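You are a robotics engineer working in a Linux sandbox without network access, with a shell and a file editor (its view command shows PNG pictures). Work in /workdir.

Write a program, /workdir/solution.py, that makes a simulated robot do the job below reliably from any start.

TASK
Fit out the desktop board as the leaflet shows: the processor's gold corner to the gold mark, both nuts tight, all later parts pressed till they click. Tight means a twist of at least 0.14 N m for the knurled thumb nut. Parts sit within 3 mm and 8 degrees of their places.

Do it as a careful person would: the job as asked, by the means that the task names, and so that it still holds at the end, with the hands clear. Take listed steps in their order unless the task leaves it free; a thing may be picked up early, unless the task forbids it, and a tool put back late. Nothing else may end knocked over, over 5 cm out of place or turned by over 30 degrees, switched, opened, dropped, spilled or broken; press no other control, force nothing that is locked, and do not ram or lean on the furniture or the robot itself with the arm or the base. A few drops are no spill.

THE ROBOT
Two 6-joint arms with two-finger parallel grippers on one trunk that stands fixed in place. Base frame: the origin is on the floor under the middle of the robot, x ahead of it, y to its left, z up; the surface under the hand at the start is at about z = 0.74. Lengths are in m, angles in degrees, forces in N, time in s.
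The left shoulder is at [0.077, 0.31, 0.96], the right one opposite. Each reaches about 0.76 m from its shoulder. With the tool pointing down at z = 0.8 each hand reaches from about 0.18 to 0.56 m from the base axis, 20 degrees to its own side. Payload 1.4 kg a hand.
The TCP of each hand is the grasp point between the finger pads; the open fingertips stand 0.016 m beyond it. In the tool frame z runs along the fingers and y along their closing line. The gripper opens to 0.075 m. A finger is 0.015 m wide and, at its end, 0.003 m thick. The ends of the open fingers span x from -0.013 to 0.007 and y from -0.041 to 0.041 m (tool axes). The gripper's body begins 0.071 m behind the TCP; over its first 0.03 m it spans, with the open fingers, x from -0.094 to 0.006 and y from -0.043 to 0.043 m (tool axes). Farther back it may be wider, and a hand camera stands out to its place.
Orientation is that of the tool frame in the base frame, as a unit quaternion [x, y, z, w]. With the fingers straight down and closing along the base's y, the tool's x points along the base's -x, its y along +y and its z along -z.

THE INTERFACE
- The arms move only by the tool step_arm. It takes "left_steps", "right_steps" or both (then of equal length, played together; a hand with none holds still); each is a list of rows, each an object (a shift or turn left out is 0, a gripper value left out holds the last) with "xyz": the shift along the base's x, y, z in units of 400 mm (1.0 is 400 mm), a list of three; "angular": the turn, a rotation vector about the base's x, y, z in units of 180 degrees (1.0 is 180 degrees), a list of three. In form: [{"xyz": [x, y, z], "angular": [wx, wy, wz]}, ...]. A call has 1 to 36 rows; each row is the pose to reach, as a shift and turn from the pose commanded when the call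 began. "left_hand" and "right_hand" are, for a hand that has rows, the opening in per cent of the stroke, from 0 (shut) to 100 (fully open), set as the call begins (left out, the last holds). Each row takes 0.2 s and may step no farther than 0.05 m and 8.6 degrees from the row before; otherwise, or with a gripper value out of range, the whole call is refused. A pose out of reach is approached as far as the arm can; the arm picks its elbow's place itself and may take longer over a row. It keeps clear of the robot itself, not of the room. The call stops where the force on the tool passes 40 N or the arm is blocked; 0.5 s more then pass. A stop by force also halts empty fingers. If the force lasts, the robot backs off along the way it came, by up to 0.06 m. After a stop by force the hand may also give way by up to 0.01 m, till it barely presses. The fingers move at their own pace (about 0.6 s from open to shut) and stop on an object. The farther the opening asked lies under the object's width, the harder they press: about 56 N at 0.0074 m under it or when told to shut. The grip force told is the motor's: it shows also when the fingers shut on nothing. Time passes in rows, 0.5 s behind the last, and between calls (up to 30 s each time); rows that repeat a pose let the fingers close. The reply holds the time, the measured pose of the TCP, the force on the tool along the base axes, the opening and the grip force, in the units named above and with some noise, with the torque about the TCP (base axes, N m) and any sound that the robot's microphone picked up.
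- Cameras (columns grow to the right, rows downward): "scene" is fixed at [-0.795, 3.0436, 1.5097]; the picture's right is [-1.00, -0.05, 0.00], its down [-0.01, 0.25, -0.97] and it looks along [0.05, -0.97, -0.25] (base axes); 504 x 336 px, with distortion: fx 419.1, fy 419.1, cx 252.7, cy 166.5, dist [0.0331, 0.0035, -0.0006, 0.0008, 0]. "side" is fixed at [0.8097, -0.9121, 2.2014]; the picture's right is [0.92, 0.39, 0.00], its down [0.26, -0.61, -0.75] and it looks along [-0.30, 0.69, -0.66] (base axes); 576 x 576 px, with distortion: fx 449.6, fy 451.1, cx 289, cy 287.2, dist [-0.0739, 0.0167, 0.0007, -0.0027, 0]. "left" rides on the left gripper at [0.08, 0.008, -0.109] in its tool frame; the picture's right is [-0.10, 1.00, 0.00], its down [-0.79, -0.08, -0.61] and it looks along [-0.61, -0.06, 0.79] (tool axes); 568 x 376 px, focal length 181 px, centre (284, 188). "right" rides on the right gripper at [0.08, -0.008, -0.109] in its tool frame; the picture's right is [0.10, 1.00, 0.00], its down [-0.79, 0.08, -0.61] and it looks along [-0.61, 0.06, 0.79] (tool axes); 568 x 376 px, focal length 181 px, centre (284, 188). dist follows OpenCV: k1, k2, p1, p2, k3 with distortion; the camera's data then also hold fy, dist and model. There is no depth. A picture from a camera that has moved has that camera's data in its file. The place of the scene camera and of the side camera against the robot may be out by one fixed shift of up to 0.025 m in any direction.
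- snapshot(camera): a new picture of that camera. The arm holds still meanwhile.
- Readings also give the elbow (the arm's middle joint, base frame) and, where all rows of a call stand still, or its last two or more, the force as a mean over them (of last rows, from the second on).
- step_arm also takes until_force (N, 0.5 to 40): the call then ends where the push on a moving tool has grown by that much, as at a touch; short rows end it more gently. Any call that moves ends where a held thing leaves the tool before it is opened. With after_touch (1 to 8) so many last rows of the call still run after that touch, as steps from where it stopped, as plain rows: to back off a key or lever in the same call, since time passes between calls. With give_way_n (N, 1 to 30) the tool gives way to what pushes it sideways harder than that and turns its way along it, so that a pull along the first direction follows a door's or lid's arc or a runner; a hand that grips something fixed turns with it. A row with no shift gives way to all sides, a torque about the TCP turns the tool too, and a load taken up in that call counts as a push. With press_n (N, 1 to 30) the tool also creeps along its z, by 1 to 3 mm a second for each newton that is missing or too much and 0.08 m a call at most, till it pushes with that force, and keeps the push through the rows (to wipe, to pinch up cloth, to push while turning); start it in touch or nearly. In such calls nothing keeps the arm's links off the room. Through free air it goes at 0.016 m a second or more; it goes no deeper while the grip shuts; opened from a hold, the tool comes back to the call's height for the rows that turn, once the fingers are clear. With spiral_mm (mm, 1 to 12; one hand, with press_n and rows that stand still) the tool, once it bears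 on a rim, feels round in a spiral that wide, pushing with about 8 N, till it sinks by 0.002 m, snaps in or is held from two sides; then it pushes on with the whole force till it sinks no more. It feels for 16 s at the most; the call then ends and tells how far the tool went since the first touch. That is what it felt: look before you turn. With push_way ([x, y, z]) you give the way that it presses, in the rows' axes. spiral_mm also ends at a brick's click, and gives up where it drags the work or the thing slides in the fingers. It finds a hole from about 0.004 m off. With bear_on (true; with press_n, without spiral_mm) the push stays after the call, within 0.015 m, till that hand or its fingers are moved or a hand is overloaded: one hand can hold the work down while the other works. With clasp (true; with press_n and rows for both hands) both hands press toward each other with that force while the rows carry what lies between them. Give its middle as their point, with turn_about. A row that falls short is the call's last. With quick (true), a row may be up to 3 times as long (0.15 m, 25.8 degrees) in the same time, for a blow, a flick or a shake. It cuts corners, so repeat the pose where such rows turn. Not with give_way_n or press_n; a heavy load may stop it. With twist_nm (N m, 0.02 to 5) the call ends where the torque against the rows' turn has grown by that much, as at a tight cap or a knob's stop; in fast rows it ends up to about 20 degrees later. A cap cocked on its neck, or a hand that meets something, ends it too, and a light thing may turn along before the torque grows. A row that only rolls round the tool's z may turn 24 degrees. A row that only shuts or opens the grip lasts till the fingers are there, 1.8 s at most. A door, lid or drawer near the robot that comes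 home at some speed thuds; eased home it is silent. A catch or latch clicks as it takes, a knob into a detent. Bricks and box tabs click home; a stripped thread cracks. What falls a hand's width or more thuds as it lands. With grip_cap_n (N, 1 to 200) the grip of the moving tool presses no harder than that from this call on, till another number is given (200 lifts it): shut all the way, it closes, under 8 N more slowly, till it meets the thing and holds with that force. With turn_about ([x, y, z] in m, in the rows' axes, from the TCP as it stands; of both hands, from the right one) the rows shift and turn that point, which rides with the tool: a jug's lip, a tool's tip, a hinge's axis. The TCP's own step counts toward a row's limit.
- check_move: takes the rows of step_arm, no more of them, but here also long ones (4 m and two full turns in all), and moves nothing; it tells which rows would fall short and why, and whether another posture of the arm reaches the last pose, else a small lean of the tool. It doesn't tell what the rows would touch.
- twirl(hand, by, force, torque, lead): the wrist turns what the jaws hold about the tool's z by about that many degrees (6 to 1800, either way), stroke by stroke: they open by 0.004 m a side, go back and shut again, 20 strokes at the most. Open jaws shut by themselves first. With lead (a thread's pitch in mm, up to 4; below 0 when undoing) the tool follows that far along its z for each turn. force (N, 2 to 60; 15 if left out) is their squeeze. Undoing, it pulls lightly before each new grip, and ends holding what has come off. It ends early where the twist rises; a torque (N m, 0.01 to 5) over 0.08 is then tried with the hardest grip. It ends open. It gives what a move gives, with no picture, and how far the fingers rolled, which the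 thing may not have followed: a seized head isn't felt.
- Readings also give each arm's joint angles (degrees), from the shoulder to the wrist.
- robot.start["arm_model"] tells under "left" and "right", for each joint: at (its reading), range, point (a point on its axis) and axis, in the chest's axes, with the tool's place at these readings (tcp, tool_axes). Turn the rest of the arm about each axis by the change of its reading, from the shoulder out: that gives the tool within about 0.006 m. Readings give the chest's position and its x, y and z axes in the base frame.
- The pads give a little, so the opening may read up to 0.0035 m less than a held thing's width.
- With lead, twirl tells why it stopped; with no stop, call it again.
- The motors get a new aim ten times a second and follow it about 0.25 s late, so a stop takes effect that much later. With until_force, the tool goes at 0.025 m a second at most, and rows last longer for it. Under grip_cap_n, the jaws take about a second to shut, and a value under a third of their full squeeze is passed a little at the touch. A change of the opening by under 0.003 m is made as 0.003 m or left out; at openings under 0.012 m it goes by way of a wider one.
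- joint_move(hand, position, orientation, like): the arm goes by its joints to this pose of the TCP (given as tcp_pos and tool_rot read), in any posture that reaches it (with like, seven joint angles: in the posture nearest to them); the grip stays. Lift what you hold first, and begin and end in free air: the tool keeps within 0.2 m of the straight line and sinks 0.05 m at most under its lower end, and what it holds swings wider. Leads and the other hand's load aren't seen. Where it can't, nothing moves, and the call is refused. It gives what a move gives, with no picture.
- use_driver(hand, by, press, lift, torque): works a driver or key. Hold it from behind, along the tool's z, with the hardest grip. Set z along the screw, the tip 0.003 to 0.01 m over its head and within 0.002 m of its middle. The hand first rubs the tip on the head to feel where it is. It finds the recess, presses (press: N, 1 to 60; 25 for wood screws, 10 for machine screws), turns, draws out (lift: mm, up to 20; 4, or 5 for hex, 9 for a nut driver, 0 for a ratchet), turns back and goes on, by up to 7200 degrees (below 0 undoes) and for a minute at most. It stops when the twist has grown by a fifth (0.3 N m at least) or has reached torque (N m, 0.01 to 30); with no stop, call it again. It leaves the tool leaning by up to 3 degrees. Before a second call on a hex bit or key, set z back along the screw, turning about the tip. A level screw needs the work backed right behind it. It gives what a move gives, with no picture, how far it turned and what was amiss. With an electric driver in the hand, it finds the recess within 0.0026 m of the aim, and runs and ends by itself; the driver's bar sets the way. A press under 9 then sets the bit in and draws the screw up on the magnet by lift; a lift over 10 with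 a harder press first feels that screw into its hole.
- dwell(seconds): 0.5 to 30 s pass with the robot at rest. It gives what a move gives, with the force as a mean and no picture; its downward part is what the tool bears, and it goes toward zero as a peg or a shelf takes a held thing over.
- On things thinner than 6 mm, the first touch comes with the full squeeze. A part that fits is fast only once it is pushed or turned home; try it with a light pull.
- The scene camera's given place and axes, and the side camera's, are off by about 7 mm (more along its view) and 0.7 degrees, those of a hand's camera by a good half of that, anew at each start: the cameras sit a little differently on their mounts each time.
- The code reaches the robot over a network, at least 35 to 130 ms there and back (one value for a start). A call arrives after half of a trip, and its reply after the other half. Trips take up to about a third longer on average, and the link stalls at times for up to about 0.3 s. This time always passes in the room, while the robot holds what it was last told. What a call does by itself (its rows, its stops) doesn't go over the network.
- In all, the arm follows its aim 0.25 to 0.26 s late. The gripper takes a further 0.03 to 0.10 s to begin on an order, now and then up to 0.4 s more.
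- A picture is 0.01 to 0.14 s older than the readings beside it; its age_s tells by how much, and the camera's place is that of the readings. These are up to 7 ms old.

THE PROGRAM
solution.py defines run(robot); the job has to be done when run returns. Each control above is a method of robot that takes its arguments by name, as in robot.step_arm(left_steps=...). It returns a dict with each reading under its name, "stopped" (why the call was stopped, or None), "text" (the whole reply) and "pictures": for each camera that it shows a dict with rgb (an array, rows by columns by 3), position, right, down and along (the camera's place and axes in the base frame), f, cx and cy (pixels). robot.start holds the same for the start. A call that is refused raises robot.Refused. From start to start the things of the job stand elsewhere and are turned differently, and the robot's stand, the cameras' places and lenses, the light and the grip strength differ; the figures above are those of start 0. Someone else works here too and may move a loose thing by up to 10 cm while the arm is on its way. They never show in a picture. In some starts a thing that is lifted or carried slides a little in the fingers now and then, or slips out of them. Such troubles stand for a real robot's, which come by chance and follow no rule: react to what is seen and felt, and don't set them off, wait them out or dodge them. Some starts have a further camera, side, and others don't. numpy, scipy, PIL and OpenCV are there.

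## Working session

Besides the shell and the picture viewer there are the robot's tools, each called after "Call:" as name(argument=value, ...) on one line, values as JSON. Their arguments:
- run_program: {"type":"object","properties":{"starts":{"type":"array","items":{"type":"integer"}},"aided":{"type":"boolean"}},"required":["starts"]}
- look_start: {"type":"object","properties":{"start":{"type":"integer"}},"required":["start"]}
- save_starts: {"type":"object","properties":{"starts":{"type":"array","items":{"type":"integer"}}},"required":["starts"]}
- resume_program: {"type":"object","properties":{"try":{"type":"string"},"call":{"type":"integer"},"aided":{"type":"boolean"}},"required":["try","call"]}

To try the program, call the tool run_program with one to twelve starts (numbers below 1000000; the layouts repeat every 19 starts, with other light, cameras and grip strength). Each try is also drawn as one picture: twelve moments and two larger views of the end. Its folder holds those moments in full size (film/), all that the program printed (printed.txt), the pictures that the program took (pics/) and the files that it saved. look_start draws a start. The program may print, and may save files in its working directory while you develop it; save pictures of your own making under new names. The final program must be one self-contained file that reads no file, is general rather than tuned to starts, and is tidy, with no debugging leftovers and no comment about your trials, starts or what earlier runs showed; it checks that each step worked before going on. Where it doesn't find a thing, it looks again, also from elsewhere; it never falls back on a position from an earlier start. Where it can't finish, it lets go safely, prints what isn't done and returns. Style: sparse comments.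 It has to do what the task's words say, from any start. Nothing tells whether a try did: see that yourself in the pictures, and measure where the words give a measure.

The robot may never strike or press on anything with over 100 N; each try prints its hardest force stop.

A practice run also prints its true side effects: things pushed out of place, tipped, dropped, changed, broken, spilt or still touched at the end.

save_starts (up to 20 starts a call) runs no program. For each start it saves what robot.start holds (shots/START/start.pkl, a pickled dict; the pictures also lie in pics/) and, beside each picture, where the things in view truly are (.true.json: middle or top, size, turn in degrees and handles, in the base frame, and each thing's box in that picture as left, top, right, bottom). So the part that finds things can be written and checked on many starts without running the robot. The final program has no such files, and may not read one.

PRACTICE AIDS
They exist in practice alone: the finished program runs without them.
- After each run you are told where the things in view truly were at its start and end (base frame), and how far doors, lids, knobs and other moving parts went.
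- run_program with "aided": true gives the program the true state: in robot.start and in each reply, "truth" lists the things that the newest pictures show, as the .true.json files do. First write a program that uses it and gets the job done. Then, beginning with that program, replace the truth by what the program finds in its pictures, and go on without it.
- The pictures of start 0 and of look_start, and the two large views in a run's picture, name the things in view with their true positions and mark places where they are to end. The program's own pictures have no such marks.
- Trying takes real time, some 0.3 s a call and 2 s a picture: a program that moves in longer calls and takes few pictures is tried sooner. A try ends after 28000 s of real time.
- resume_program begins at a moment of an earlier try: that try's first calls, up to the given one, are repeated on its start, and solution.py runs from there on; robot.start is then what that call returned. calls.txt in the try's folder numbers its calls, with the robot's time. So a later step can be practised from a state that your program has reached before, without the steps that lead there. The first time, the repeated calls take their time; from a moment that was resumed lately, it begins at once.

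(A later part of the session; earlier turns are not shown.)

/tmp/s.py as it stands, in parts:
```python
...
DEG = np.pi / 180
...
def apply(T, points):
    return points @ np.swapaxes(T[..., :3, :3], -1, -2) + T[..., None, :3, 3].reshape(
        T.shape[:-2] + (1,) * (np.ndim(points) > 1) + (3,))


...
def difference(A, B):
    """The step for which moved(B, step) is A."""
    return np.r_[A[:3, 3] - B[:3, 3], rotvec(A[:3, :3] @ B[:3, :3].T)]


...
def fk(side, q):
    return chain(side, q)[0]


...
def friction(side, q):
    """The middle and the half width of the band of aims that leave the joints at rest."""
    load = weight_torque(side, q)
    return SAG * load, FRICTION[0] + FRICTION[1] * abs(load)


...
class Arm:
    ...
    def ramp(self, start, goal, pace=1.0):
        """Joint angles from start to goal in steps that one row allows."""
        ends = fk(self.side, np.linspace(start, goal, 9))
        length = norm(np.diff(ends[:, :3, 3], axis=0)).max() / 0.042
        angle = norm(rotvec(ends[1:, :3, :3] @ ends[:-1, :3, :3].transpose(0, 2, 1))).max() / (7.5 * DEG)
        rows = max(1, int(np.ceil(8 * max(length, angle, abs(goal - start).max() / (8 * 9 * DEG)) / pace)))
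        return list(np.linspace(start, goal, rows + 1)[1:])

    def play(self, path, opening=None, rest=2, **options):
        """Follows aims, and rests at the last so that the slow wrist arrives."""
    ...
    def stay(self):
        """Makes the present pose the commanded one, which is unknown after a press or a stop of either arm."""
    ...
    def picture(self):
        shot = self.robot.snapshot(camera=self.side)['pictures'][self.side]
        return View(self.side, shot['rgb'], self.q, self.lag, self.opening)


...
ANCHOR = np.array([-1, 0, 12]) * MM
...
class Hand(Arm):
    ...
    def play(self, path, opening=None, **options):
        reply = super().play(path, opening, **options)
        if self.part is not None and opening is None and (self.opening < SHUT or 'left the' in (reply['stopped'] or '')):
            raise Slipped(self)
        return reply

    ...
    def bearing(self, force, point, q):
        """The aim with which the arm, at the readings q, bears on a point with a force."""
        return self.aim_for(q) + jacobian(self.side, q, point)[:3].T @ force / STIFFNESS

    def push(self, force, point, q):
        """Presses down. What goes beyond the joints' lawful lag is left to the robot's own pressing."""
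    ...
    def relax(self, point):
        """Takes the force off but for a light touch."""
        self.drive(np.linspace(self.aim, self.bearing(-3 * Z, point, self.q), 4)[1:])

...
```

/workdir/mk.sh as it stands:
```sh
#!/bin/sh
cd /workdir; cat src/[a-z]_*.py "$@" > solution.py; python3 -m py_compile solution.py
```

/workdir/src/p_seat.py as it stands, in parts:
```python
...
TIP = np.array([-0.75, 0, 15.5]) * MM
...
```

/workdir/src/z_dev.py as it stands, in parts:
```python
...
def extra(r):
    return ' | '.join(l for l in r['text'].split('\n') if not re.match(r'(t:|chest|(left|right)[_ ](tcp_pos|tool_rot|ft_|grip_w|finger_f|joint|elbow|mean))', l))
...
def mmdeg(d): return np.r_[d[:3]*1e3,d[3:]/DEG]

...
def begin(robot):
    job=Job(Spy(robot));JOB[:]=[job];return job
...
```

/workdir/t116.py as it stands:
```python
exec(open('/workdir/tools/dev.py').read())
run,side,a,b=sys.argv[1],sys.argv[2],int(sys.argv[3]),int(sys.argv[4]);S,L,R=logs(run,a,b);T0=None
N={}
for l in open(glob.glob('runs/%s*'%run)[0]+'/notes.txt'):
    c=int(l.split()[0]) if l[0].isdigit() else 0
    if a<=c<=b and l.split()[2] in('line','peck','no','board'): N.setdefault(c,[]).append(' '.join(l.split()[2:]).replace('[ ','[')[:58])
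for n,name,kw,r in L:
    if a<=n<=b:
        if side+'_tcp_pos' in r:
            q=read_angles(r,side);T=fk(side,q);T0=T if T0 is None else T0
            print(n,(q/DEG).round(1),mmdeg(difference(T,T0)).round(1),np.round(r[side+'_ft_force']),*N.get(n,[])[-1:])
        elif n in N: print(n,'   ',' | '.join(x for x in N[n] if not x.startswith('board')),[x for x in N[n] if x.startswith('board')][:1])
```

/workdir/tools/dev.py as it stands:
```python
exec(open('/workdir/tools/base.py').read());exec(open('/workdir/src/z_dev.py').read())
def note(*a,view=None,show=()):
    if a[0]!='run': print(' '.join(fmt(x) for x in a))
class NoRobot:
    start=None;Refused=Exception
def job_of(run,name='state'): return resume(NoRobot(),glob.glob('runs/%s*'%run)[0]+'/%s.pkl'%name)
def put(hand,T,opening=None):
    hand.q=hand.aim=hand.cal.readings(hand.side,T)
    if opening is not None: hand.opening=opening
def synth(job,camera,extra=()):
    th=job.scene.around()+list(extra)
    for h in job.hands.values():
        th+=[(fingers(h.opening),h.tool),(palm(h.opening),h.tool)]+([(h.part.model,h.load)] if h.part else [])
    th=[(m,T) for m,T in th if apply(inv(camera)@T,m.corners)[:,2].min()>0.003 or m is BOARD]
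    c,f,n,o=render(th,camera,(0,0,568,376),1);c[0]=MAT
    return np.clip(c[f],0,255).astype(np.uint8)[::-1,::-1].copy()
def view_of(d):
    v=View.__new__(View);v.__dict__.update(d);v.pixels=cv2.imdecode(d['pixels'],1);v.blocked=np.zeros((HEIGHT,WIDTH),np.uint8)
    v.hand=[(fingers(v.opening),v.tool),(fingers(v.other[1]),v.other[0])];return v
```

View /workdir/v/a.png

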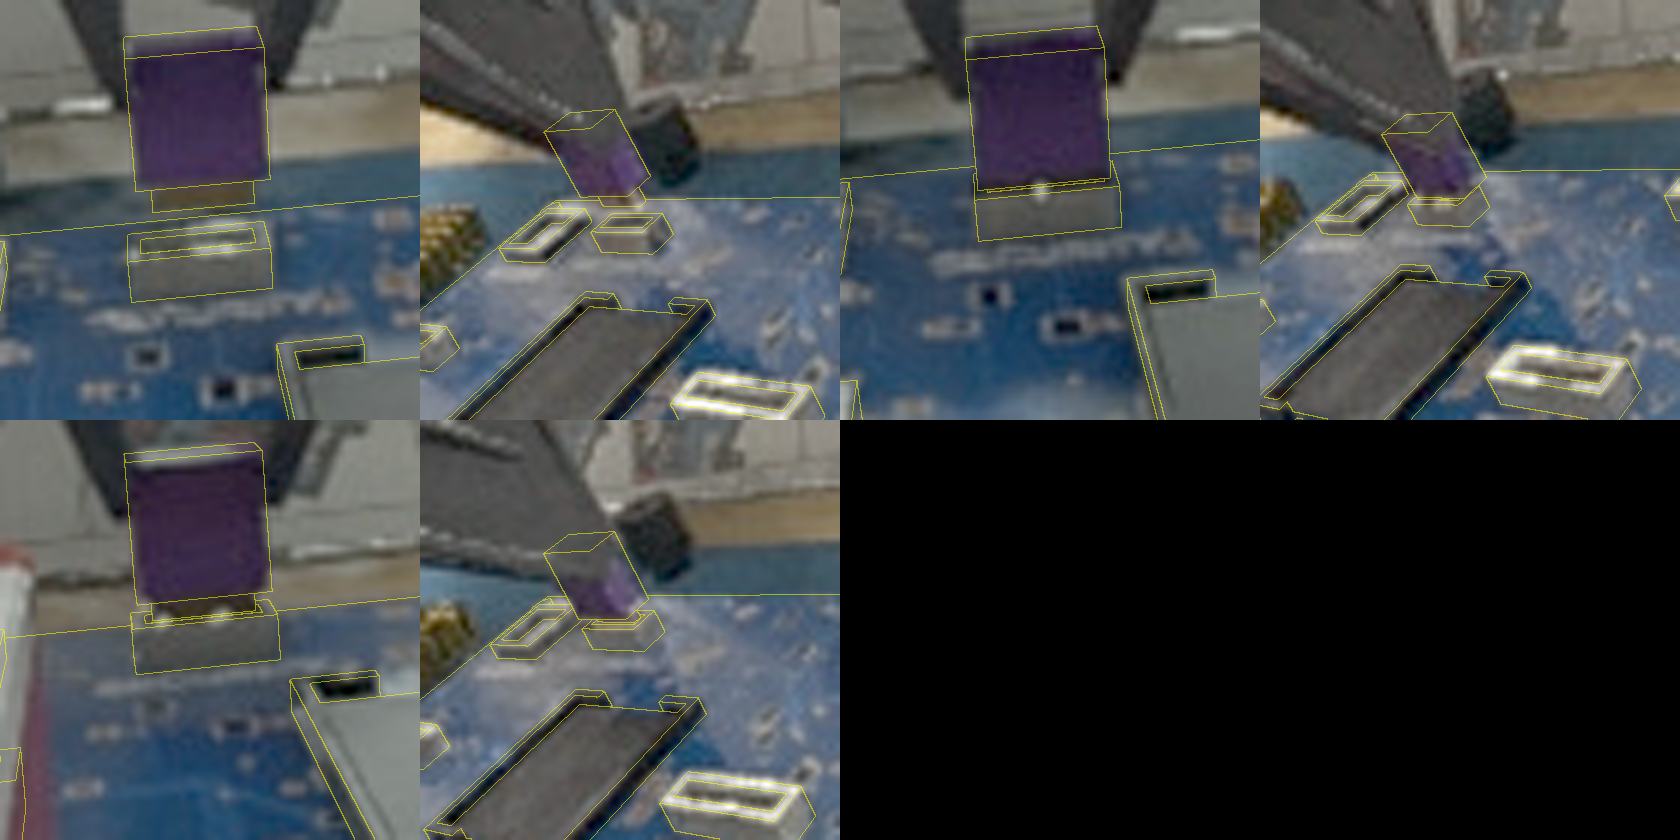

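```bash
cd /workdir; cat t98.py; python3 t98.py | cut -c1-250; python3 t116.py 042_start78 left 200 223 | cut -c1-120
```

```text
import glob,re,collections
out=collections.defaultdict(list)
for f in sorted(glob.glob('runs/0[34][0-9]_*/notes.txt')):
    if f[5:8]<'037': continue
    kind=None;ev=[];rel=False;heard=False;pk=None
    for l in open(f):
        t=l.split(' ',2)[2] if l[0].isdigit() and l.count(' ')>1 else ''
        if t.startswith('====='): kind=t[6:-3];rel=False;heard=False
        if t.startswith('line up'): rel=False;heard=False;last='10'
        if t.startswith('peck'): last='p'
        if t.startswith('sits'): rel=True;last='8'
        if 'heard' in t and 'snap' in t:
            heard=True;out[kind].append(('R' if rel else '')+last)
        elif t.startswith(('push','shove')):
            if heard and out[kind]: out[kind][-1]=('R' if rel else '')+t.split()[1];heard=False
            last=t.split()[1]
for k,v in out.items(): print(k,dict(sorted(collections.Counter(v).items())))
fan {'16': 3, '22': 6, '28': 2, 'R22': 1, 'p': 1}
long heat sink {'10': 2, '16': 9, '22': 13, '28': 5, 'R22': 3, 'R28': 1, 'p': 1}
clock cell {'10': 4, '16': 7, '22': 1}
drive heat sink {'10': 2, '16': 8, '22': 8, '28': 1, 'R16': 1, 'R22': 2}
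memory stick {'10': 9, '16': 11, '22': 15, '28': 9, 'R16': 1}
security module {'10': 3, '16': 6, '22': 2, '28': 1, 'R16': 1}
start button {'10': 2, '16': 5, '22': 7, '28': 4}
square heat sink {'10': 3, '16': 8, '22': 2, '28': 1, 'R16': 5, 'R22': 4, 'R28': 1}
buzzer {'10': 2, '16': 4, '22': 5, 'R16': 1}
network card {'10': 1, '16': 1, '22': 8, '28': 4, 'R22': 1}
stick drive {'28': 1, 'R16': 13, 'R22': 7, 'R28': 1}
video card {'16': 4, '22': 2, '28': 1, 'R22': 1, 'R28': 1, 'R35': 1}
wireless module {'10': 12, '16': 3}
200 [-25.1  62.9 -35.5  26.8  -0.   -0.5] [0. 0. 0. 0. 0. 0.] [-4.  3.  3.]
201 [-25.2  63.2 -35.5  26.9  -0.1  -0.5] [-1.1 -0.  -2.8  0.1  0.3 -0.1] [-4.  2.  9.]
202 [-25.2  63.  -34.3  25.4  -0.1  -0.5] [-0.9 -0.3 -5.9 -0.1 -0.1 -0.1] [-0.  1. 21.]
203 [-25.2  62.8 -33.2  23.1   0.4  -0.5] [ 3.1 -0.3 -6.4 -0.3 -1.5  0.2] [-1.  1. 22.]
204 [-25.1  62.2 -33.2  23.5   0.4  -0.5] [ 3.6 -0.  -0.5 -0.4 -1.7  0.3] [ 0. -1.  4.]
205 [-25.2  63.1 -34.   24.5   0.3  -0.4] [ 1.1 -0.4 -6.2 -0.  -0.7  0. ] [-10.   4.  20.]
206 [-25.2  62.2 -31.   21.    0.4  -0.4] [ 1.8 -0.3 -9.1 -0.5 -2.   0.1] [-3.  1. 26.]
207 [-25.1  61.4 -31.2  21.5   0.3  -0.4] [ 3.3 -0.4 -1.2 -0.8 -2.4  0.1] [-3.  1.  5.]
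208 [-25.2  63.4 -34.4  24.2   0.4  -0.4] [ 3.  -0.9 -6.8 -0.1 -1.   0.1] [-8.  3. 19.]
209 [-25.2  60.8 -29.   18.8   0.5  -0.4] [ 3.8 -0.4 -3.2 -1.1 -3.4  0.2] [-2.  1.  7.]
210 [-25.2  60.6 -29.1  19.3   0.4  -0.4] [ 3.1 -0.5 -1.  -1.1 -3.3  0.1] [-5.  2.  5.]
211 [-25.1  60.4 -29.1  19.7   0.2  -0.4] [ 2.2 -0.  -0.3 -1.1 -3.   0. ] [-1.  0.  3.]
212 [-25.2  62.9 -33.8  24.8   0.   -0.4] [-0.8 -0.6 -6.8 -0.1 -0.3 -0.2] [-10.   4.  20.]
213 [-25.2  62.5 -31.9  21.8   0.4  -0.4] [ 2.3 -0.7 -8.1 -0.4 -1.8  0.1] [-3.  2. 24.]
214 [-25.2  61.8 -32.   22.4   0.3  -0.4] [ 2.8 -0.8 -1.6 -0.6 -2.   0. ] [-5.  2.  5.]
215 [-25.2  61.9 -31.5  22.1   0.3  -0.4] [ 1.   0.1 -5.3 -0.4 -1.7  0. ] [-7.  3.  6.]
216 [-25.2  61.6 -32.2  23.2   0.2  -0.4] [ 0.7 -0.3 -0.5 -0.4 -1.5 -0. ] [-13.   6.   3.]
217 [-25.2  61.6 -32.2  23.2   0.2  -0.4] [ 1.1 -0.4  0.4 -0.5 -1.6 -0. ] [-2.  0.  1.]
218 [-25.3  62.8 -33.6  25.1  -0.   -0.4] [-2.4 -0.1 -7.1  0.1 -0.  -0.2] [-9.  4. 20.]
219 [-25.2  62.3 -31.5  21.6   0.5  -0.4] [ 1.7 -0.  -8.6 -0.3 -1.8  0.1] [-3.  1. 24.]
220 [-25.2  61.6 -31.6  22.1   0.4  -0.4] [ 2.4 -0.2 -1.6 -0.5 -2.1  0.1] [-6.  2.  4.]
221 [-25.2  61.3 -30.4  20.9   0.5  -0.4] [ 1.9 -0.3 -3.5 -0.6 -2.4  0.1] [-7.  3.  5.]
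222 [-25.2  61.2 -31.   22.    0.5  -0.4] [ 1.2 -0.1 -0.7 -0.5 -2.1  0.1] [-11.   6.   3.]
223 [-25.2  61.1 -31.1  22.1   0.5  -0.4] [ 1.1 -0.   0.2 -0.5 -2.1  0.1] [-1. -0.  2.]
```

```bash
cd /workdir; cat > x15.py <<'EOF'
def run(robot):
    job=begin(robot);h=job.hands['left'];q=h.q.copy();point=apply(fk('left',q),TIP)
    def say(tag): print(tag,(h.q/DEG).round(1),h.peak,h.reply['stopped'],h.clicks,NOW)
    for force,rest in ((25,0),(25,2),(30,0),(30,1),(35,0),(35,1),(42,0),(42,1)):
        h.push(15,point,q)
        path=h.ramp(h.aim,h.bearing(-force*Z,point,q),2.8)
        r=h.play(path,rest=rest,quick=True);print(force,rest,len(path),h.peak,extra(r)[:150],h.clicks)
        if h.clicks: break
    h.relax(point)
EOF
./mk.sh x15.py; sed -n '199,202p' runs/042_start78/calls.txt | cut -c1-150
```

```text
199 450.0 s step_arm
200 451.6 s step_arm
201 453.2 s step_arm
202 454.8 s step_arm
```

Call:
resume_program(try="042_start78", call=200)

```text
start 78: the program ran to its end; ended at 462 s after 9 calls; force stops 0; side effects: desktop security is still touched; picture: runs/043_start78/film.png
truly, at the start (base frame, m): desktop processor middle [0.405, -0.244, 0.756], turned -87.0 degrees; socket frame middle [0.419, -0.37, 0.757], turned -87.0 degrees; finned cooler middle [0.639, -0.194, 0.757], turned 88.0 degrees; knurled thumb nut middle [0.666, 0.084, 0.752], turned 16.0 degrees; knurled thumb nut middle [0.603, -0.347, 0.752], turned 35.0 degrees; cooler fan middle [0.778, -0.393, 0.747], turned -141.0 degrees; red memory stick middle [0.397, 0.346, 0.763], turned -89.0 degrees; red memory stick middle [0.398, 0.3, 0.763], turned -89.0 degrees; stick drive middle [0.486, -0.256, 0.755], turned -87.0 degrees; drive heat sink middle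 [0.495, -0.365, 0.758], turned -87.0 degrees; long heat sink middle [0.637, -0.406, 0.747], turned 20.0 degrees; long heat sink middle [0.282, 0.268, 0.747], turned 92.0 degrees; square heat sink middle [0.609, 0.147, 0.75], turned -164.0 degrees; twin fan video card middle [0.611, 0.271, 0.781], turned -89.0 degrees; fast network card middle [0.47, 0.263, 0.753], turned -13.0 degrees; wireless module middle [0.321, 0.066, 0.744], turned -88.0 degrees
truly, at the end (base frame, m): desktop processor middle [0.405, -0.244, 0.756], turned -87.0 degrees; socket frame middle [0.419, -0.37, 0.757], turned -87.0 degrees; finned cooler middle [0.639, -0.194, 0.757], turned 88.0 degrees; knurled thumb nut middle [0.666, 0.084, 0.752], turned 16.0 degrees; knurled thumb nut middle [0.603, -0.347, 0.752], turned 35.0 degrees; cooler fan middle [0.778, -0.393, 0.747], turned -141.0 degrees; red memory stick middle [0.47, 0.081, 0.773], turned -90.0 degrees; red memory stick middle [0.47, 0.061, 0.773], turned -90.0 degrees; stick drive middle [0.486, -0.256, 0.755], turned -87.0 degrees; drive heat sink middle [0.495, -0.365, 0.758], turned -87.0 degrees; long heat sink middle [0.637, -0.406, 0.747], turned 20.0 degrees; long heat sink middle [0.282, 0.268, 0.747], turned 92.0 degrees; square heat sink middle [0.608, 0.147, 0.75], turned -163.0 degrees; twin fan video card middle [0.611, 0.271, 0.781], turned -89.0 degrees; fast network card middle [0.47, 0.264, 0.753], turned -12.0 degrees; wireless module middle [0.321, 0.066, 0.744], turned -88.0 degrees
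25 0 1 [-6.6  3.   4.6] stops so far: 1 | stopped in row 1 (left hand): the arm was blocked (hand on something outside); the commanded pose is now the measured one 0
25 2 1 [-8.5  3.3  2.6] heard: snap | stops so far: 2 | stopped in row 3 (left hand): the arm was blocked (hand on something outside); the commanded pose is now the measured  1
```

```bash
cd /workdir; grep -h "blocked" runs/04[0-2]_*/notes.txt | grep -o "row [0-9]*" | sort | uniq -c | tr '\n' ' '; cat > x15.py <<'EOF'
def run(robot):
    job=begin(robot);h=job.hands['left'];q=h.q.copy();point=apply(fk('left',q),TIP)
    h.push(8,point,q);light=h.aim
    for force,hold,pace in ((16,2,1),(19,2,1),(22,2,1),(25,2,1),(30,2,1),(36,2,1),(30,1,2.8),(36,1,2.8),(44,1,2.8)):
        top=h.bearing(-force*Z,point,q)
        path=h.ramp(h.aim,top,pace)+[top]*hold+h.ramp(top,light,pace)
        r=h.play(path,rest=1,**({'quick':True} if pace>1 else {}));print(force,len(path),(h.q/DEG).round(1),h.peak,extra(r)[:110],h.clicks)
    h.relax(point)
EOF
./mk.sh x15.py
```

```text
      1 row 1       1 row 11       3 row 2       2 row 3       5 row 4       4 row 5       4 row 6       7 row 7      13 row 8       1 row 9 
```

Call:
resume_program(try="042_start78", call=200)

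```text
start 78: the program ran to its end; ended at 483 s after 25 calls; force stops 0; side effects: desktop security is still touched; picture: runs/044_start78/film.png
truly, at the start (base frame, m): desktop processor middle [0.405, -0.244, 0.756], turned -87.0 degrees; socket frame middle [0.419, -0.37, 0.757], turned -87.0 degrees; finned cooler middle [0.639, -0.194, 0.757], turned 88.0 degrees; knurled thumb nut middle [0.666, 0.084, 0.752], turned 16.0 degrees; knurled thumb nut middle [0.603, -0.347, 0.752], turned 35.0 degrees; cooler fan middle [0.778, -0.393, 0.747], turned -141.0 degrees; red memory stick middle [0.397, 0.346, 0.763], turned -89.0 degrees; red memory stick middle [0.398, 0.3, 0.763], turned -89.0 degrees; stick drive middle [0.486, -0.256, 0.755], turned -87.0 degrees; drive heat sink middle [0.495, -0.365, 0.758], turned -87.0 degrees; long heat sink middle [0.637, -0.406, 0.747], turned 20.0 degrees; long heat sink middle [0.282, 0.268, 0.747], turned 92.0 degrees; square heat sink middle [0.609, 0.147, 0.75], turned -164.0 degrees; twin fan video card middle [0.611, 0.271, 0.781], turned -89.0 degrees; fast network card middle [0.47, 0.263, 0.753], turned -13.0 degrees; wireless module middle [0.321, 0.066, 0.744], turned -88.0 degrees
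truly, at the end (base frame, m): desktop processor middle [0.405, -0.244, 0.756], turned -87.0 degrees; socket frame middle [0.419, -0.37, 0.757], turned -87.0 degrees; finned cooler middle [0.639, -0.194, 0.757], turned 88.0 degrees; knurled thumb nut middle [0.666, 0.084, 0.752], turned 16.0 degrees; knurled thumb nut middle [0.603, -0.347, 0.752], turned 35.0 degrees; cooler fan middle [0.778, -0.393, 0.747], turned -141.0 degrees; red memory stick middle [0.47, 0.081, 0.773], turned -90.0 degrees; red memory stick middle [0.47, 0.061, 0.773], turned -90.0 degrees; stick drive middle [0.486, -0.256, 0.755], turned -87.0 degrees; drive heat sink middle [0.495, -0.365, 0.758], turned -87.0 degrees; long heat sink middle [0.637, -0.406, 0.747], turned 20.0 degrees; long heat sink middle [0.282, 0.268, 0.747], turned 92.0 degrees; square heat sink middle [0.608, 0.147, 0.75], turned -163.0 degrees; twin fan video card middle [0.611, 0.271, 0.781], turned -89.0 degrees; fast network card middle [0.47, 0.264, 0.753], turned -12.0 degrees; wireless module middle [0.321, 0.066, 0.744], turned -88.0 degrees
16 6 [-25.2  64.2 -36.9  26.5   0.5  -0.5] [ 1.4 -0.3 12.4]  0
19 8 [-25.1  64.2 -36.9  26.5   0.5  -0.4] [-2.   2.7 13.7]  0
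22 8 [-25.1  63.4 -36.7  27.5   0.3  -0.5] [-7.5  2.7  4.7] stops so far: 1 | stopped in row 5 (left hand): the arm was blocked (hand on something outside); the commanded 0
25 11 [-25.1  62.4 -34.4  25.4   0.4  -0.5] [-8.1  3.4  4.6] stops so far: 2 | stopped in row 7 (left hand): the arm was blocked (hand on something outside); the commanded 0
30 14 [-25.2  62.1 -33.4  24.8   0.1  -0.5] [-6.1  3.3  4.4] heard: snap | stops so far: 3 | stopped in row 8 (left hand): the arm was blocked (hand on something outside); 1
36 16 [-25.2  61.4 -31.8  23.4   0.   -0.5] [-11.1   5.5   2.4] stops so far: 4 | stopped in row 8 (left hand): the arm was blocked (hand on something outside); the commanded 1
30 6 [-25.2  61.8 -32.7  24.2  -0.   -0.5] [-2.4  0.8  6.8] stops so far: 5 | stopped in row 5 (left hand): the arm was blocked (hand on something outside); the commanded 1
36 6 [-25.2  61.6 -32.2  23.8  -0.   -0.5] [-3.2  1.1  7.5] stops so far: 6 | stopped in row 5 (left hand): the arm was blocked (hand on something outside); the commanded 1
44 8 [-25.3  61.3 -31.4  23.2  -0.1  -0.5] [-1.2  0.9  9.7] stops so far: 7 | stopped in row 5 (left hand): the arm was blocked (hand on something outside); the commanded 1
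```

```bash
cd /workdir; cat > x15.py <<'EOF'
def run(robot):
    job=begin(robot);h=job.hands['left'];h.stay();q=h.q.copy();T0=fk('left',q);point=apply(T0,ANCHOR)-.02*Z
    def say(tag): print(tag,(h.q/DEG).round(1),mmdeg(difference(fk('left',h.q),T0)).round(1),h.peak,h.reply['stopped'],h.clicks)
    def pic(n):
        ims=[cv2.resize(x.picture().pixels[::-1,::-1,::-1][a:a+80,b:b+80],None,fx=5,fy=5,interpolation=cv2.INTER_CUBIC) for x,a,b in((h,175,243),(h.other,275,122))];cv2.imwrite('k%d.png'%n,np.vstack(ims))
    h.push(10,point,q);say('push');pic(0);mid=h.aim;band=friction('left',q)[1]
    for k,amp in enumerate((.8,1.2,1.8)):
        S=np.array([[1,0,1,1,1,1],[-1,0,-1,-1,-1,-1],[1,0,-1,1,-1,1],[-1,0,1,-1,1,-1]])
        h.play([mid+amp*band*s for s in list(S)*2 for _ in (0,1)]+[mid]);say('dither %.1f'%amp);pic(k+1)
    h.relax(point)
EOF
./mk.sh x15.py
```

```text
(no output)
```

Call:
resume_program(try="042_start76", call=224)

```text
start 76: the program crashed; ended at 524 s after 11 calls; force stops 1, the hardest at 40 N; side effects: desktop security is still touched; picture: runs/045_start76/film.png
truly, at the start (base frame, m): desktop processor middle [0.407, -0.19, 0.756], turned -89.0 degrees; socket frame middle [0.417, -0.317, 0.757], turned -89.0 degrees; finned cooler middle [0.392, -0.056, 0.757], turned -97.0 degrees; knurled thumb nut middle [0.735, -0.017, 0.752], turned -45.0 degrees; knurled thumb nut middle [0.62, -0.183, 0.752], turned -167.0 degrees; cooler fan middle [0.595, -0.271, 0.747], turned 56.0 degrees; red memory stick middle [0.435, 0.401, 0.763], turned -91.0 degrees; red memory stick middle [0.435, 0.355, 0.763], turned -91.0 degrees; stick drive middle [0.488, -0.204, 0.755], turned -89.0 degrees; drive heat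 sink middle [0.493, -0.314, 0.758], turned -89.0 degrees; long heat sink middle [0.702, -0.185, 0.747], turned 73.0 degrees; long heat sink middle [0.376, 0.062, 0.747], turned 50.0 degrees; square heat sink middle [0.712, 0.308, 0.747], turned 173.0 degrees; clock cell middle [0.587, 0.236, 0.755], turned -91.0 degrees; twin fan video card middle [0.647, 0.318, 0.781], turned -91.0 degrees; fast network card middle [0.44, 0.233, 0.75], turned -141.0 degrees
truly, at the end (base frame, m): desktop processor middle [0.407, -0.19, 0.756], turned -89.0 degrees; socket frame middle [0.417, -0.317, 0.757], turned -89.0 degrees; finned cooler middle [0.392, -0.056, 0.757], turned -97.0 degrees; knurled thumb nut middle [0.735, -0.017, 0.752], turned -45.0 degrees; knurled thumb nut middle [0.62, -0.183, 0.752], turned -167.0 degrees; cooler fan middle [0.595, -0.271, 0.747], turned 56.0 degrees; red memory stick middle [0.52, 0.131, 0.773], turned -90.0 degrees; red memory stick middle [0.52, 0.111, 0.773], turned -90.0 degrees; stick drive middle [0.488, -0.204, 0.755], turned -89.0 degrees; drive heat sink middle [0.493, -0.314, 0.758], turned -89.0 degrees; long heat sink middle [0.702, -0.185, 0.747], turned 73.0 degrees; long heat sink middle [0.376, 0.062, 0.747], turned 50.0 degrees; square heat sink middle [0.712, 0.308, 0.747], turned 173.0 degrees; twin fan video card middle [0.647, 0.318, 0.781], turned -91.0 degrees; fast network card middle [0.44, 0.233, 0.75], turned -141.0 degrees; wireless module middle [0.422, 0.147, 0.747], turned 1.0 degrees
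push [-22.8  69.1 -44.9  26.2  15.8 -22.1] [-0.2 -1.4 -4.8 -0.1  0.3 -0.2] [ 4.2 -3.5 12.3] None 0
dither 0.8 [-22.9  68.6 -43.8  25.3  16.1 -21.9] [-0.7 -1.  -5.   0.2  0.  -0.3] [-2.8  0.6 11.3] None 0
dither 1.2 [-23.   68.4 -43.2  24.8  16.5 -21.7] [-0.9 -0.4 -5.4  0.5 -0.2 -0.2] [-6.2  3.1 11.5] None 0
Traceback (most recent call last):
  File "solution.py", line 3197, in run
    h.play([mid+amp*band*s for s in list(S)*2 for _ in (0,1)]+[mid]);say('dither %.1f'%amp);pic(k+1)
    ~~~~~~^^^^^^^^^^^^^^^^^^^^^^^^^^^^^^^^^^^^^^^^^^^^^^^^^^^^^^^^^^
  File "solution.py", line 1967, in play
    reply = super().play(path, opening, **options)
  File "solution.py", line 883, in play
    reply = self.robot.step_arm(**call, **options)
  File "solution.py", line 3075, in call
    r = getattr(s._r, name)(**kw)
Refused: row 3 steps farther than a row can; nothing moved
```

```bash
cd /workdir; wc -l src/*.py; ls; cat src/p_seat.py
```

```text
   161 src/a_geom.py
   131 src/b_render.py
   190 src/c_models.py
   162 src/d_track.py
   158 src/e_calib.py
   106 src/f_arm.py
    96 src/g_terrain.py
   208 src/h_find.py
   115 src/h_seek.py
    98 src/i_kinds.py
   183 src/j_scene.py
   116 src/k_grasp.py
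   175 src/l_plan.py
   262 src/m_hand.py
   290 src/n_look.py
   266 src/o_pick.py
   214 src/p_seat.py
   132 src/q_job.py
   125 src/z_dev.py
  3188 total
__pycache__
b.sh
boards.pkl
caldata.pkl
data
dev
e1.py
e2.py
e3.py
e4.py
e5.py
final.py
kin8.pkl
look.py
mk.sh
n.sh
pics
poses8.pkl
pv.py
runs
sfm.py
sfm8.pkl
shots
show.py
solution.py
src
start0
t100.py
t101.py
t102.py
t103.py
t104.py
t105.py
t106.py
t107.py
t108.py
t109.py
t110.py
t111.py
t112.py
t113.py
t114.py
t115.py
t116.py
t46.py
t50.py
t51.py
t52.py
t53.py
t54.py
t55.py
t56.py
t57.py
t58.py
t59.py
t60.py
t61.py
t62.py
t65.py
t66.py
t67.py
t68.py
t69.py
t70.py
t71.py
t72.py
t73.py
t74.py
t75.py
t76.py
t77.py
t78.py
t79.py
t80.py
t81.py
t82.py
t83.py
t84.py
t85.py
t86.py
t87.py
t88.py
t89.py
t90.py
t91.py
t92.py
t93.py
t94.py
t95.py
t96.py
t97.py
t98.py
t99.py
tab.py
tools
v
vw.py
x10.py
x11.py
x12.py
x13.py
x14.py
x15.py
x5.py
x6.py
x7.py
x8.py
x9.py
xlib.py


# ---------------------------------------------------------------- seating

SEARCH = MM * np.array([(0, 0, 0)] * 2 + [(r * np.cos(a), r * np.sin(a), 0) for r, a in zip(
    0.6 * np.sqrt(np.arange(2, 24)), np.arange(22) * 137.5 * DEG)])
TIP = np.array([-0.75, 0, 15.5]) * MM
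NUT_OPENING, PITCH, STROKE_STEP, LOOSE_TURNS, MOST_TURNS = 0.032, 0.0008, 6.9 * DEG, 5.9, 12


class Fitter(Handler):
    """Sets parts into their seats, presses them home and turns the nuts."""

    def line_up(self, hand, entry, terrain, board):
        """Brings the part just over its entry, so that the shoulder alone will lower it in. Tells the board's pose."""
        def miss():
            point = apply(board, entry[:3, 3])
            swing, gap = jacobian(hand.side, hand.q, point)[:3, 1], hand.load[:3, 3] - point
            note('line up', (gap - swing * gap[2] / swing[2])[:2], gap[2])
            return norm(gap - swing * gap[2] / swing[2]) + max(-gap[2], 0) + max(gap[2] - 0.008, 0)

        for tries in range(10):
            q = self.cal.readings(hand.side, board @ entry @ inv(hand.grasp.G[0]))
            q[1] += 0.004 / jacobian(hand.side, q, apply(board, entry[:3, 3]))[2, 1]
            hand.run_in(self.cal.tool(hand.side, q), terrain)
            if miss() < 0.0011 + 0.0001 * tries:
                board = self.sight_seat(hand)[0]
                if miss() < 0.0007 + 0.0001 * tries:
                    break
        return board

    def seating(self, hand, seats, terrain):
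        """The cost of bringing the held part home in its present grasp, if need be but for a last press, and the best seat."""
        for short in (0, 0.002):
            cost, twin = rate_seats(self.cal, hand.side, hand.grasp, shifted(seats, short * Z), terrain)
            if np.isfinite(cost[0]):
                break
        return cost + 1500 * short, twin[0]

    def present(self, hand, entry, terrain):
        """Holds the part over its entry, where both cameras make it out. Tells the board's pose."""
        self.go(hand, shifted(self.scene.board @ entry, 0.02 * Z) @ inv(hand.grasp.G[0]), terrain)
        places, scores = [], []
        for tries in range(4):
            if tries < 3:
                self.watch(hand, shifted(hand.tool, -0.018 * Z), terrain, places)
            else:
                hand.other.travel(places[np.argmax(scores)], terrain)
            board, fit = self.sight_seat(hand, True)
            places.append(hand.other.tool)
            scores.append(fit.look + fit.share / 2)
            if not self.watching or scores[-1] > 0.72 - 0.05 * tries or tries == 2 and np.argmax(scores) == 2:
                break
        if scores[-1] < 0.5:
            raise Stuck('the %s cannot be made out in the fingers' % hand.part.kind.name)
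        return board

    def gone_in(self, hand, seat, depth, terrain, felt=None):
        """Looks whether the held part is inside its seat, or over it with the fingers resting on something."""
        kind, seen = hand.part.kind, self.sight_seat(hand)[0]
        miss, shift = difference(hand.load, seen @ seat), self.scene.board @ inv(seen)
        height, aside = miss[2] if felt is None else (felt + 2 * miss[2]) / 3, norm(miss[:2])
        room = terrain.clearance(shift @ hand.tool, opened(FINGER_BALLS, hand.opening))
        note('peck' if felt is not None else 'no click', felt, miss, room, err(hand.part, shift @ hand.load))
        if room < 0.0012 and aside < 0.0012 and height < depth + (0.004 if kind.broad else -0.001):
            return True
        if felt is None:
            hand.part.presses += 1
            return height < depth + min(0.0006 * hand.part.presses - 0.0026, 0.0005) and aside < 0.0025
        return height < max((depth + kind.stop) / 2 + 0.0005, 0.0036 * kind.clicks) and aside < (0.007 if kind.broad and kind.clicks else 0.0025)

    def seat(self, hand, seat, terrain, offsets):
        """Tries to set the held part into a seat, which is given in the board's frame. Tells whether it went in and was let go."""
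        part, kind = hand.part, hand.part.kind
        level = seat[2, 3] < part.seat[2, 3] + 1e-6
        depth = kind.entry if level else JUST_INSIDE
        entry, stop, first = shifted(seat, depth * Z), shifted(seat, kind.stop * Z), hand.grasp.G[0].copy()
        board = self.present(hand, entry, terrain)
        for offset in offsets:
            distance, angle = kind.apart(hand.grasp.G[0], first)
            if angle > 10 * DEG or (distance > 0.003 or angle > 4 * DEG) and np.isinf(self.seating(hand, (board @ seat)[None], terrain)[0]):
                break
            board = self.line_up(hand, shifted(entry, offset), terrain, board)
            point, clicks = apply(board, seat[:3, 3]), hand.clicks
            home = self.cal.readings(hand.side, board @ shifted(stop, offset) @ inv(hand.grasp.G[0]))
            hand.push(5, point, hand.sink(hand.load[2, 3] - point[2] - depth + 0.001, point))
            hand.push(10, point, home)
            inside = hand.clicks > clicks or self.gone_in(hand, seat, depth, terrain, hand.load[2, 3] - point[2] + 0.0023)
            if inside and kind.clicks and level:
                hand.press(point, home, clicks)
            hand.relax(point)
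            if inside and kind.clicks and level and hand.clicks == clicks:
                inside = self.gone_in(hand, seat, depth, terrain)
            if inside:
                self.release(hand, self.scene.board @ (stop if level else part.seat), terrain, 'seated')
                part.fast, part.turns = hand.clicks > clicks, 0
                return True
            hand.glide(shifted(hand.tool, (point[2] + depth + 0.01 - hand.load[2, 3]) * Z))
        hand.glide(shifted(hand.tool, 0.02 * Z))
        return False

    def sits(self, part, view):
        """Looks whether a part that was let go sits in its seat, or so that a press can bring it home."""
        scene, kind, views = self.scene, part.kind, [view]
        high, askew = (kind.entry, 8 * DEG) if kind.clicks else (min(kind.entry / 2, 0.003), 3.5 * DEG)
        while True:
            view, hand = views[-1], self.hands[views[-1].side]
            self.board_in(hand, view)
            board = hand.board
            shift = board @ inv(scene.board)
            T, around = shift @ part.T, [(model, shift @ T) for model, T in scene.around([part])]
            doubts, both = [lying_doubt(part, T, *doubt) for doubt in ((0.7, 1.5, 2, 2), (4, 3, 8, 8))], [view] + self.side_views(hand, board)
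            fit = seek(kind, T, *doubts, both, lambda v: v.hand + around)
            miss = fit.T[:3, 3] - T[:3, 3]
            for view in both: note('sits', '%.2f/%.2f/%.1f' % (fit.look, fit.share, fit.seen) + '!' * fit.surprise, difference(fit.T, T), err(part, inv(shift) @ fit.T), view=view, show=[(part.model, fit.T)])
            if fit.sure and norm(miss[:2]) < (0.005 if kind.broad and kind.clicks else 0.002) and miss[2] < high and kind.apart(fit.T, T)[1] < askew:
                return True
            more = self.close_up(part, views) if len(views) < 3 else []
            if not more:
                break
            views += more
        part.T, part.state = inv(shift) @ fit.T if fit.sure else part.T, 'astray'
        return False

    def press_home(self, part):
        """Presses on a part with the shut fingers till it clicks. Tells the hand that did."""
        terrain, found = self.scene.terrain(), []
        top = part.T[:3, 3].copy()
        top[2] = terrain.height(top, 2)
        yaw, tilt, roll = [g.ravel() * DEG for g in np.meshgrid(np.arange(-30, 31, 15), np.arange(-20, 56, 5), np.arange(-90, 91, 30))]
        for hand in self.hands.values():
            R = pointing(np.arctan2(*(top - shoulder(hand.side))[1::-1]) + yaw, tilt, roll)
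            T = pose(R, top - R @ TIP + np.outer(abs(R[:, 2, :2]) @ (0.00625, 0.0027), Z))
            room = np.minimum(*[self.cal.reach(hand.side, shifted(T, rise * Z))[1] for rise in (0, 0.02)])
            free = terrain.clearance(shifted(T, 0.005 * Z), hand_balls(0)[12:])
            cost = np.where((room > DEG) & (free > 0.003), 2 * lack(room, 12 * DEG) + 2 * lack(free, 0.008), np.inf)
            cost += abs(tilt) + 0.3 * abs(roll) + abs(yaw * tilt) + 2 * norm(top - shoulder(hand.side))
            found.append((cost.min(), hand, T[cost.argmin()]))
        cost, hand, T = min(found, key=lambda f: f[0])
        if not np.isfinite(cost):
            raise Stuck('the %s is out of reach for a press' % part.kind.name)
        self.go(hand, shifted(T, 0.02 * Z), terrain, 0)
        self.look(hand)
        T, clicks = hand.board @ inv(self.scene.board) @ T, hand.clicks
        for tries in range(4):
            hand.run_in(shifted(T, 0.004 * Z), terrain)
            if norm(hand.tool[:2, 3] - T[:2, 3]) < 0.0015:
                break
        point = apply(T, TIP)
        home = hand.sink(hand.tool[2, 3] - T[2, 3], point)
        hand.push(8, point, home)
        hand.press(point, home, clicks)
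        for force in (35, 42):
            if hand.clicks == clicks:
                hand.shove(force, point, home)
        hand.relax(point)
        hand.glide(shifted(hand.tool, 0.02 * Z))
        part.fast = hand.clicks > clicks
        note('pressed', hand.side, T, part.fast)
        return hand

    def strokes(self, part, home):
        """The hand that can turn a nut the farthest at one go, and its poses in the nut's frame from first to last."""
        terrain, found = self.scene.terrain([part]), []
        for hand, depth, tilt in itertools.product(self.hands.values(), (0.012, 0.009, 0.006), np.arange(-20, 51, 5) * DEG):
            radial = np.arctan2(*(home[:3, 3] - shoulder(hand.side))[1::-1])
            R = pointing(radial + np.arange(22, -23, -1) * STROKE_STEP, tilt)
            T = pose(R, home[:3, 3] + (part.model.high[2] - depth) * Z - R @ ANCHOR)
            room = np.minimum(*[self.cal.reach(hand.side, shifted(T, rise * Z))[1] for rise in (0, 0.03)])
            free = terrain.clearance(T, hand_balls(NUT_OPENING))
            ease = np.minimum(room / (20 * DEG), free / 0.008)
            for count in (7, 11, 15, 19):
                least = np.lib.stride_tricks.sliding_window_view(ease, count).min(1)
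                if least.max() > 0.2:
                    worth = np.log(count) - 2 * lack(least.max(), 1) + 60 * depth - 0.4 * abs(tilt)
                    found.append((worth, hand, inv(home) @ T[least.argmax():][:count]))
        if not found:
            raise Stuck('the nut is out of reach')
        return max(found, key=lambda f: f[0])[1:]

    def screw(self, part, most):
        """Turns a nut stroke by stroke, till it has made so many turns or is tight."""
        home = self.scene.board @ part.seat
        hand, stroke = self.strokes(part, home)
        terrain, stops = self.scene.terrain(), 0
        height = lambda: max(part.kind.stop - PITCH * part.turns, 0)
        note('strokes', hand.side, len(stroke), home @ stroke[0])
        self.go(hand, shifted(home @ stroke[0], (height() + 0.03) * Z), terrain, NUT_OPENING)
        self.look(hand)
        place = pose(home[:3, :3], apply(hand.board, part.seat[:3, 3]))
        hand.run_in(shifted(place @ stroke[0], height() * Z), terrain, -Z, 0.02)
        while True:
            path = [self.cal.readings(hand.side, T) for T in shifted(place @ stroke, height() * Z)]
            gap = hand.tool[:3, 3] - self.cal.tool(hand.side, path[0])[:3, 3]
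            if not hand.shut() or hand.opening < 0.012:
                part.state = 'astray'
                break
            start = hand.tool
            aims = [aim + hand.bearing(-3 * Z, place[:3, 3], q) - hand.aim_for(q) for aim, q in zip(hand.ahead(path), path[1:])]
            reply = hand.drive(aims, twist_nm=0.2 + 0.08 * stops)
            turned = -difference(hand.tool, start)[5]
            part.turns += turned / (2 * np.pi)
            note('stroke', gap, hand.opening, turned / DEG, reply[hand.side + '_ft_torque'][2] * 100, part.turns)
            stops = stops + 1 if 'torque' in (reply['stopped'] or '') else 0
            part.fast = stops >= (2 if part.turns > LOOSE_TURNS - 0.3 else 4)
            if part.fast or part.turns > most:
                break
            back = path[:max(int(turned / STROKE_STEP), 1)][::-1]
            hand.drive([hand.aim_for(hand.q)] * 3 + hand.ahead([hand.q] + back), opening=NUT_OPENING)
        hand.drive([hand.aim_for(hand.q)] * 3, opening=NUT_OPENING)
        hand.glide(shifted(hand.tool, 0.035 * Z))
        part.T = shifted(home, height() * Z)
        if part.turns > MOST_TURNS:
            part.state = 'astray'
```

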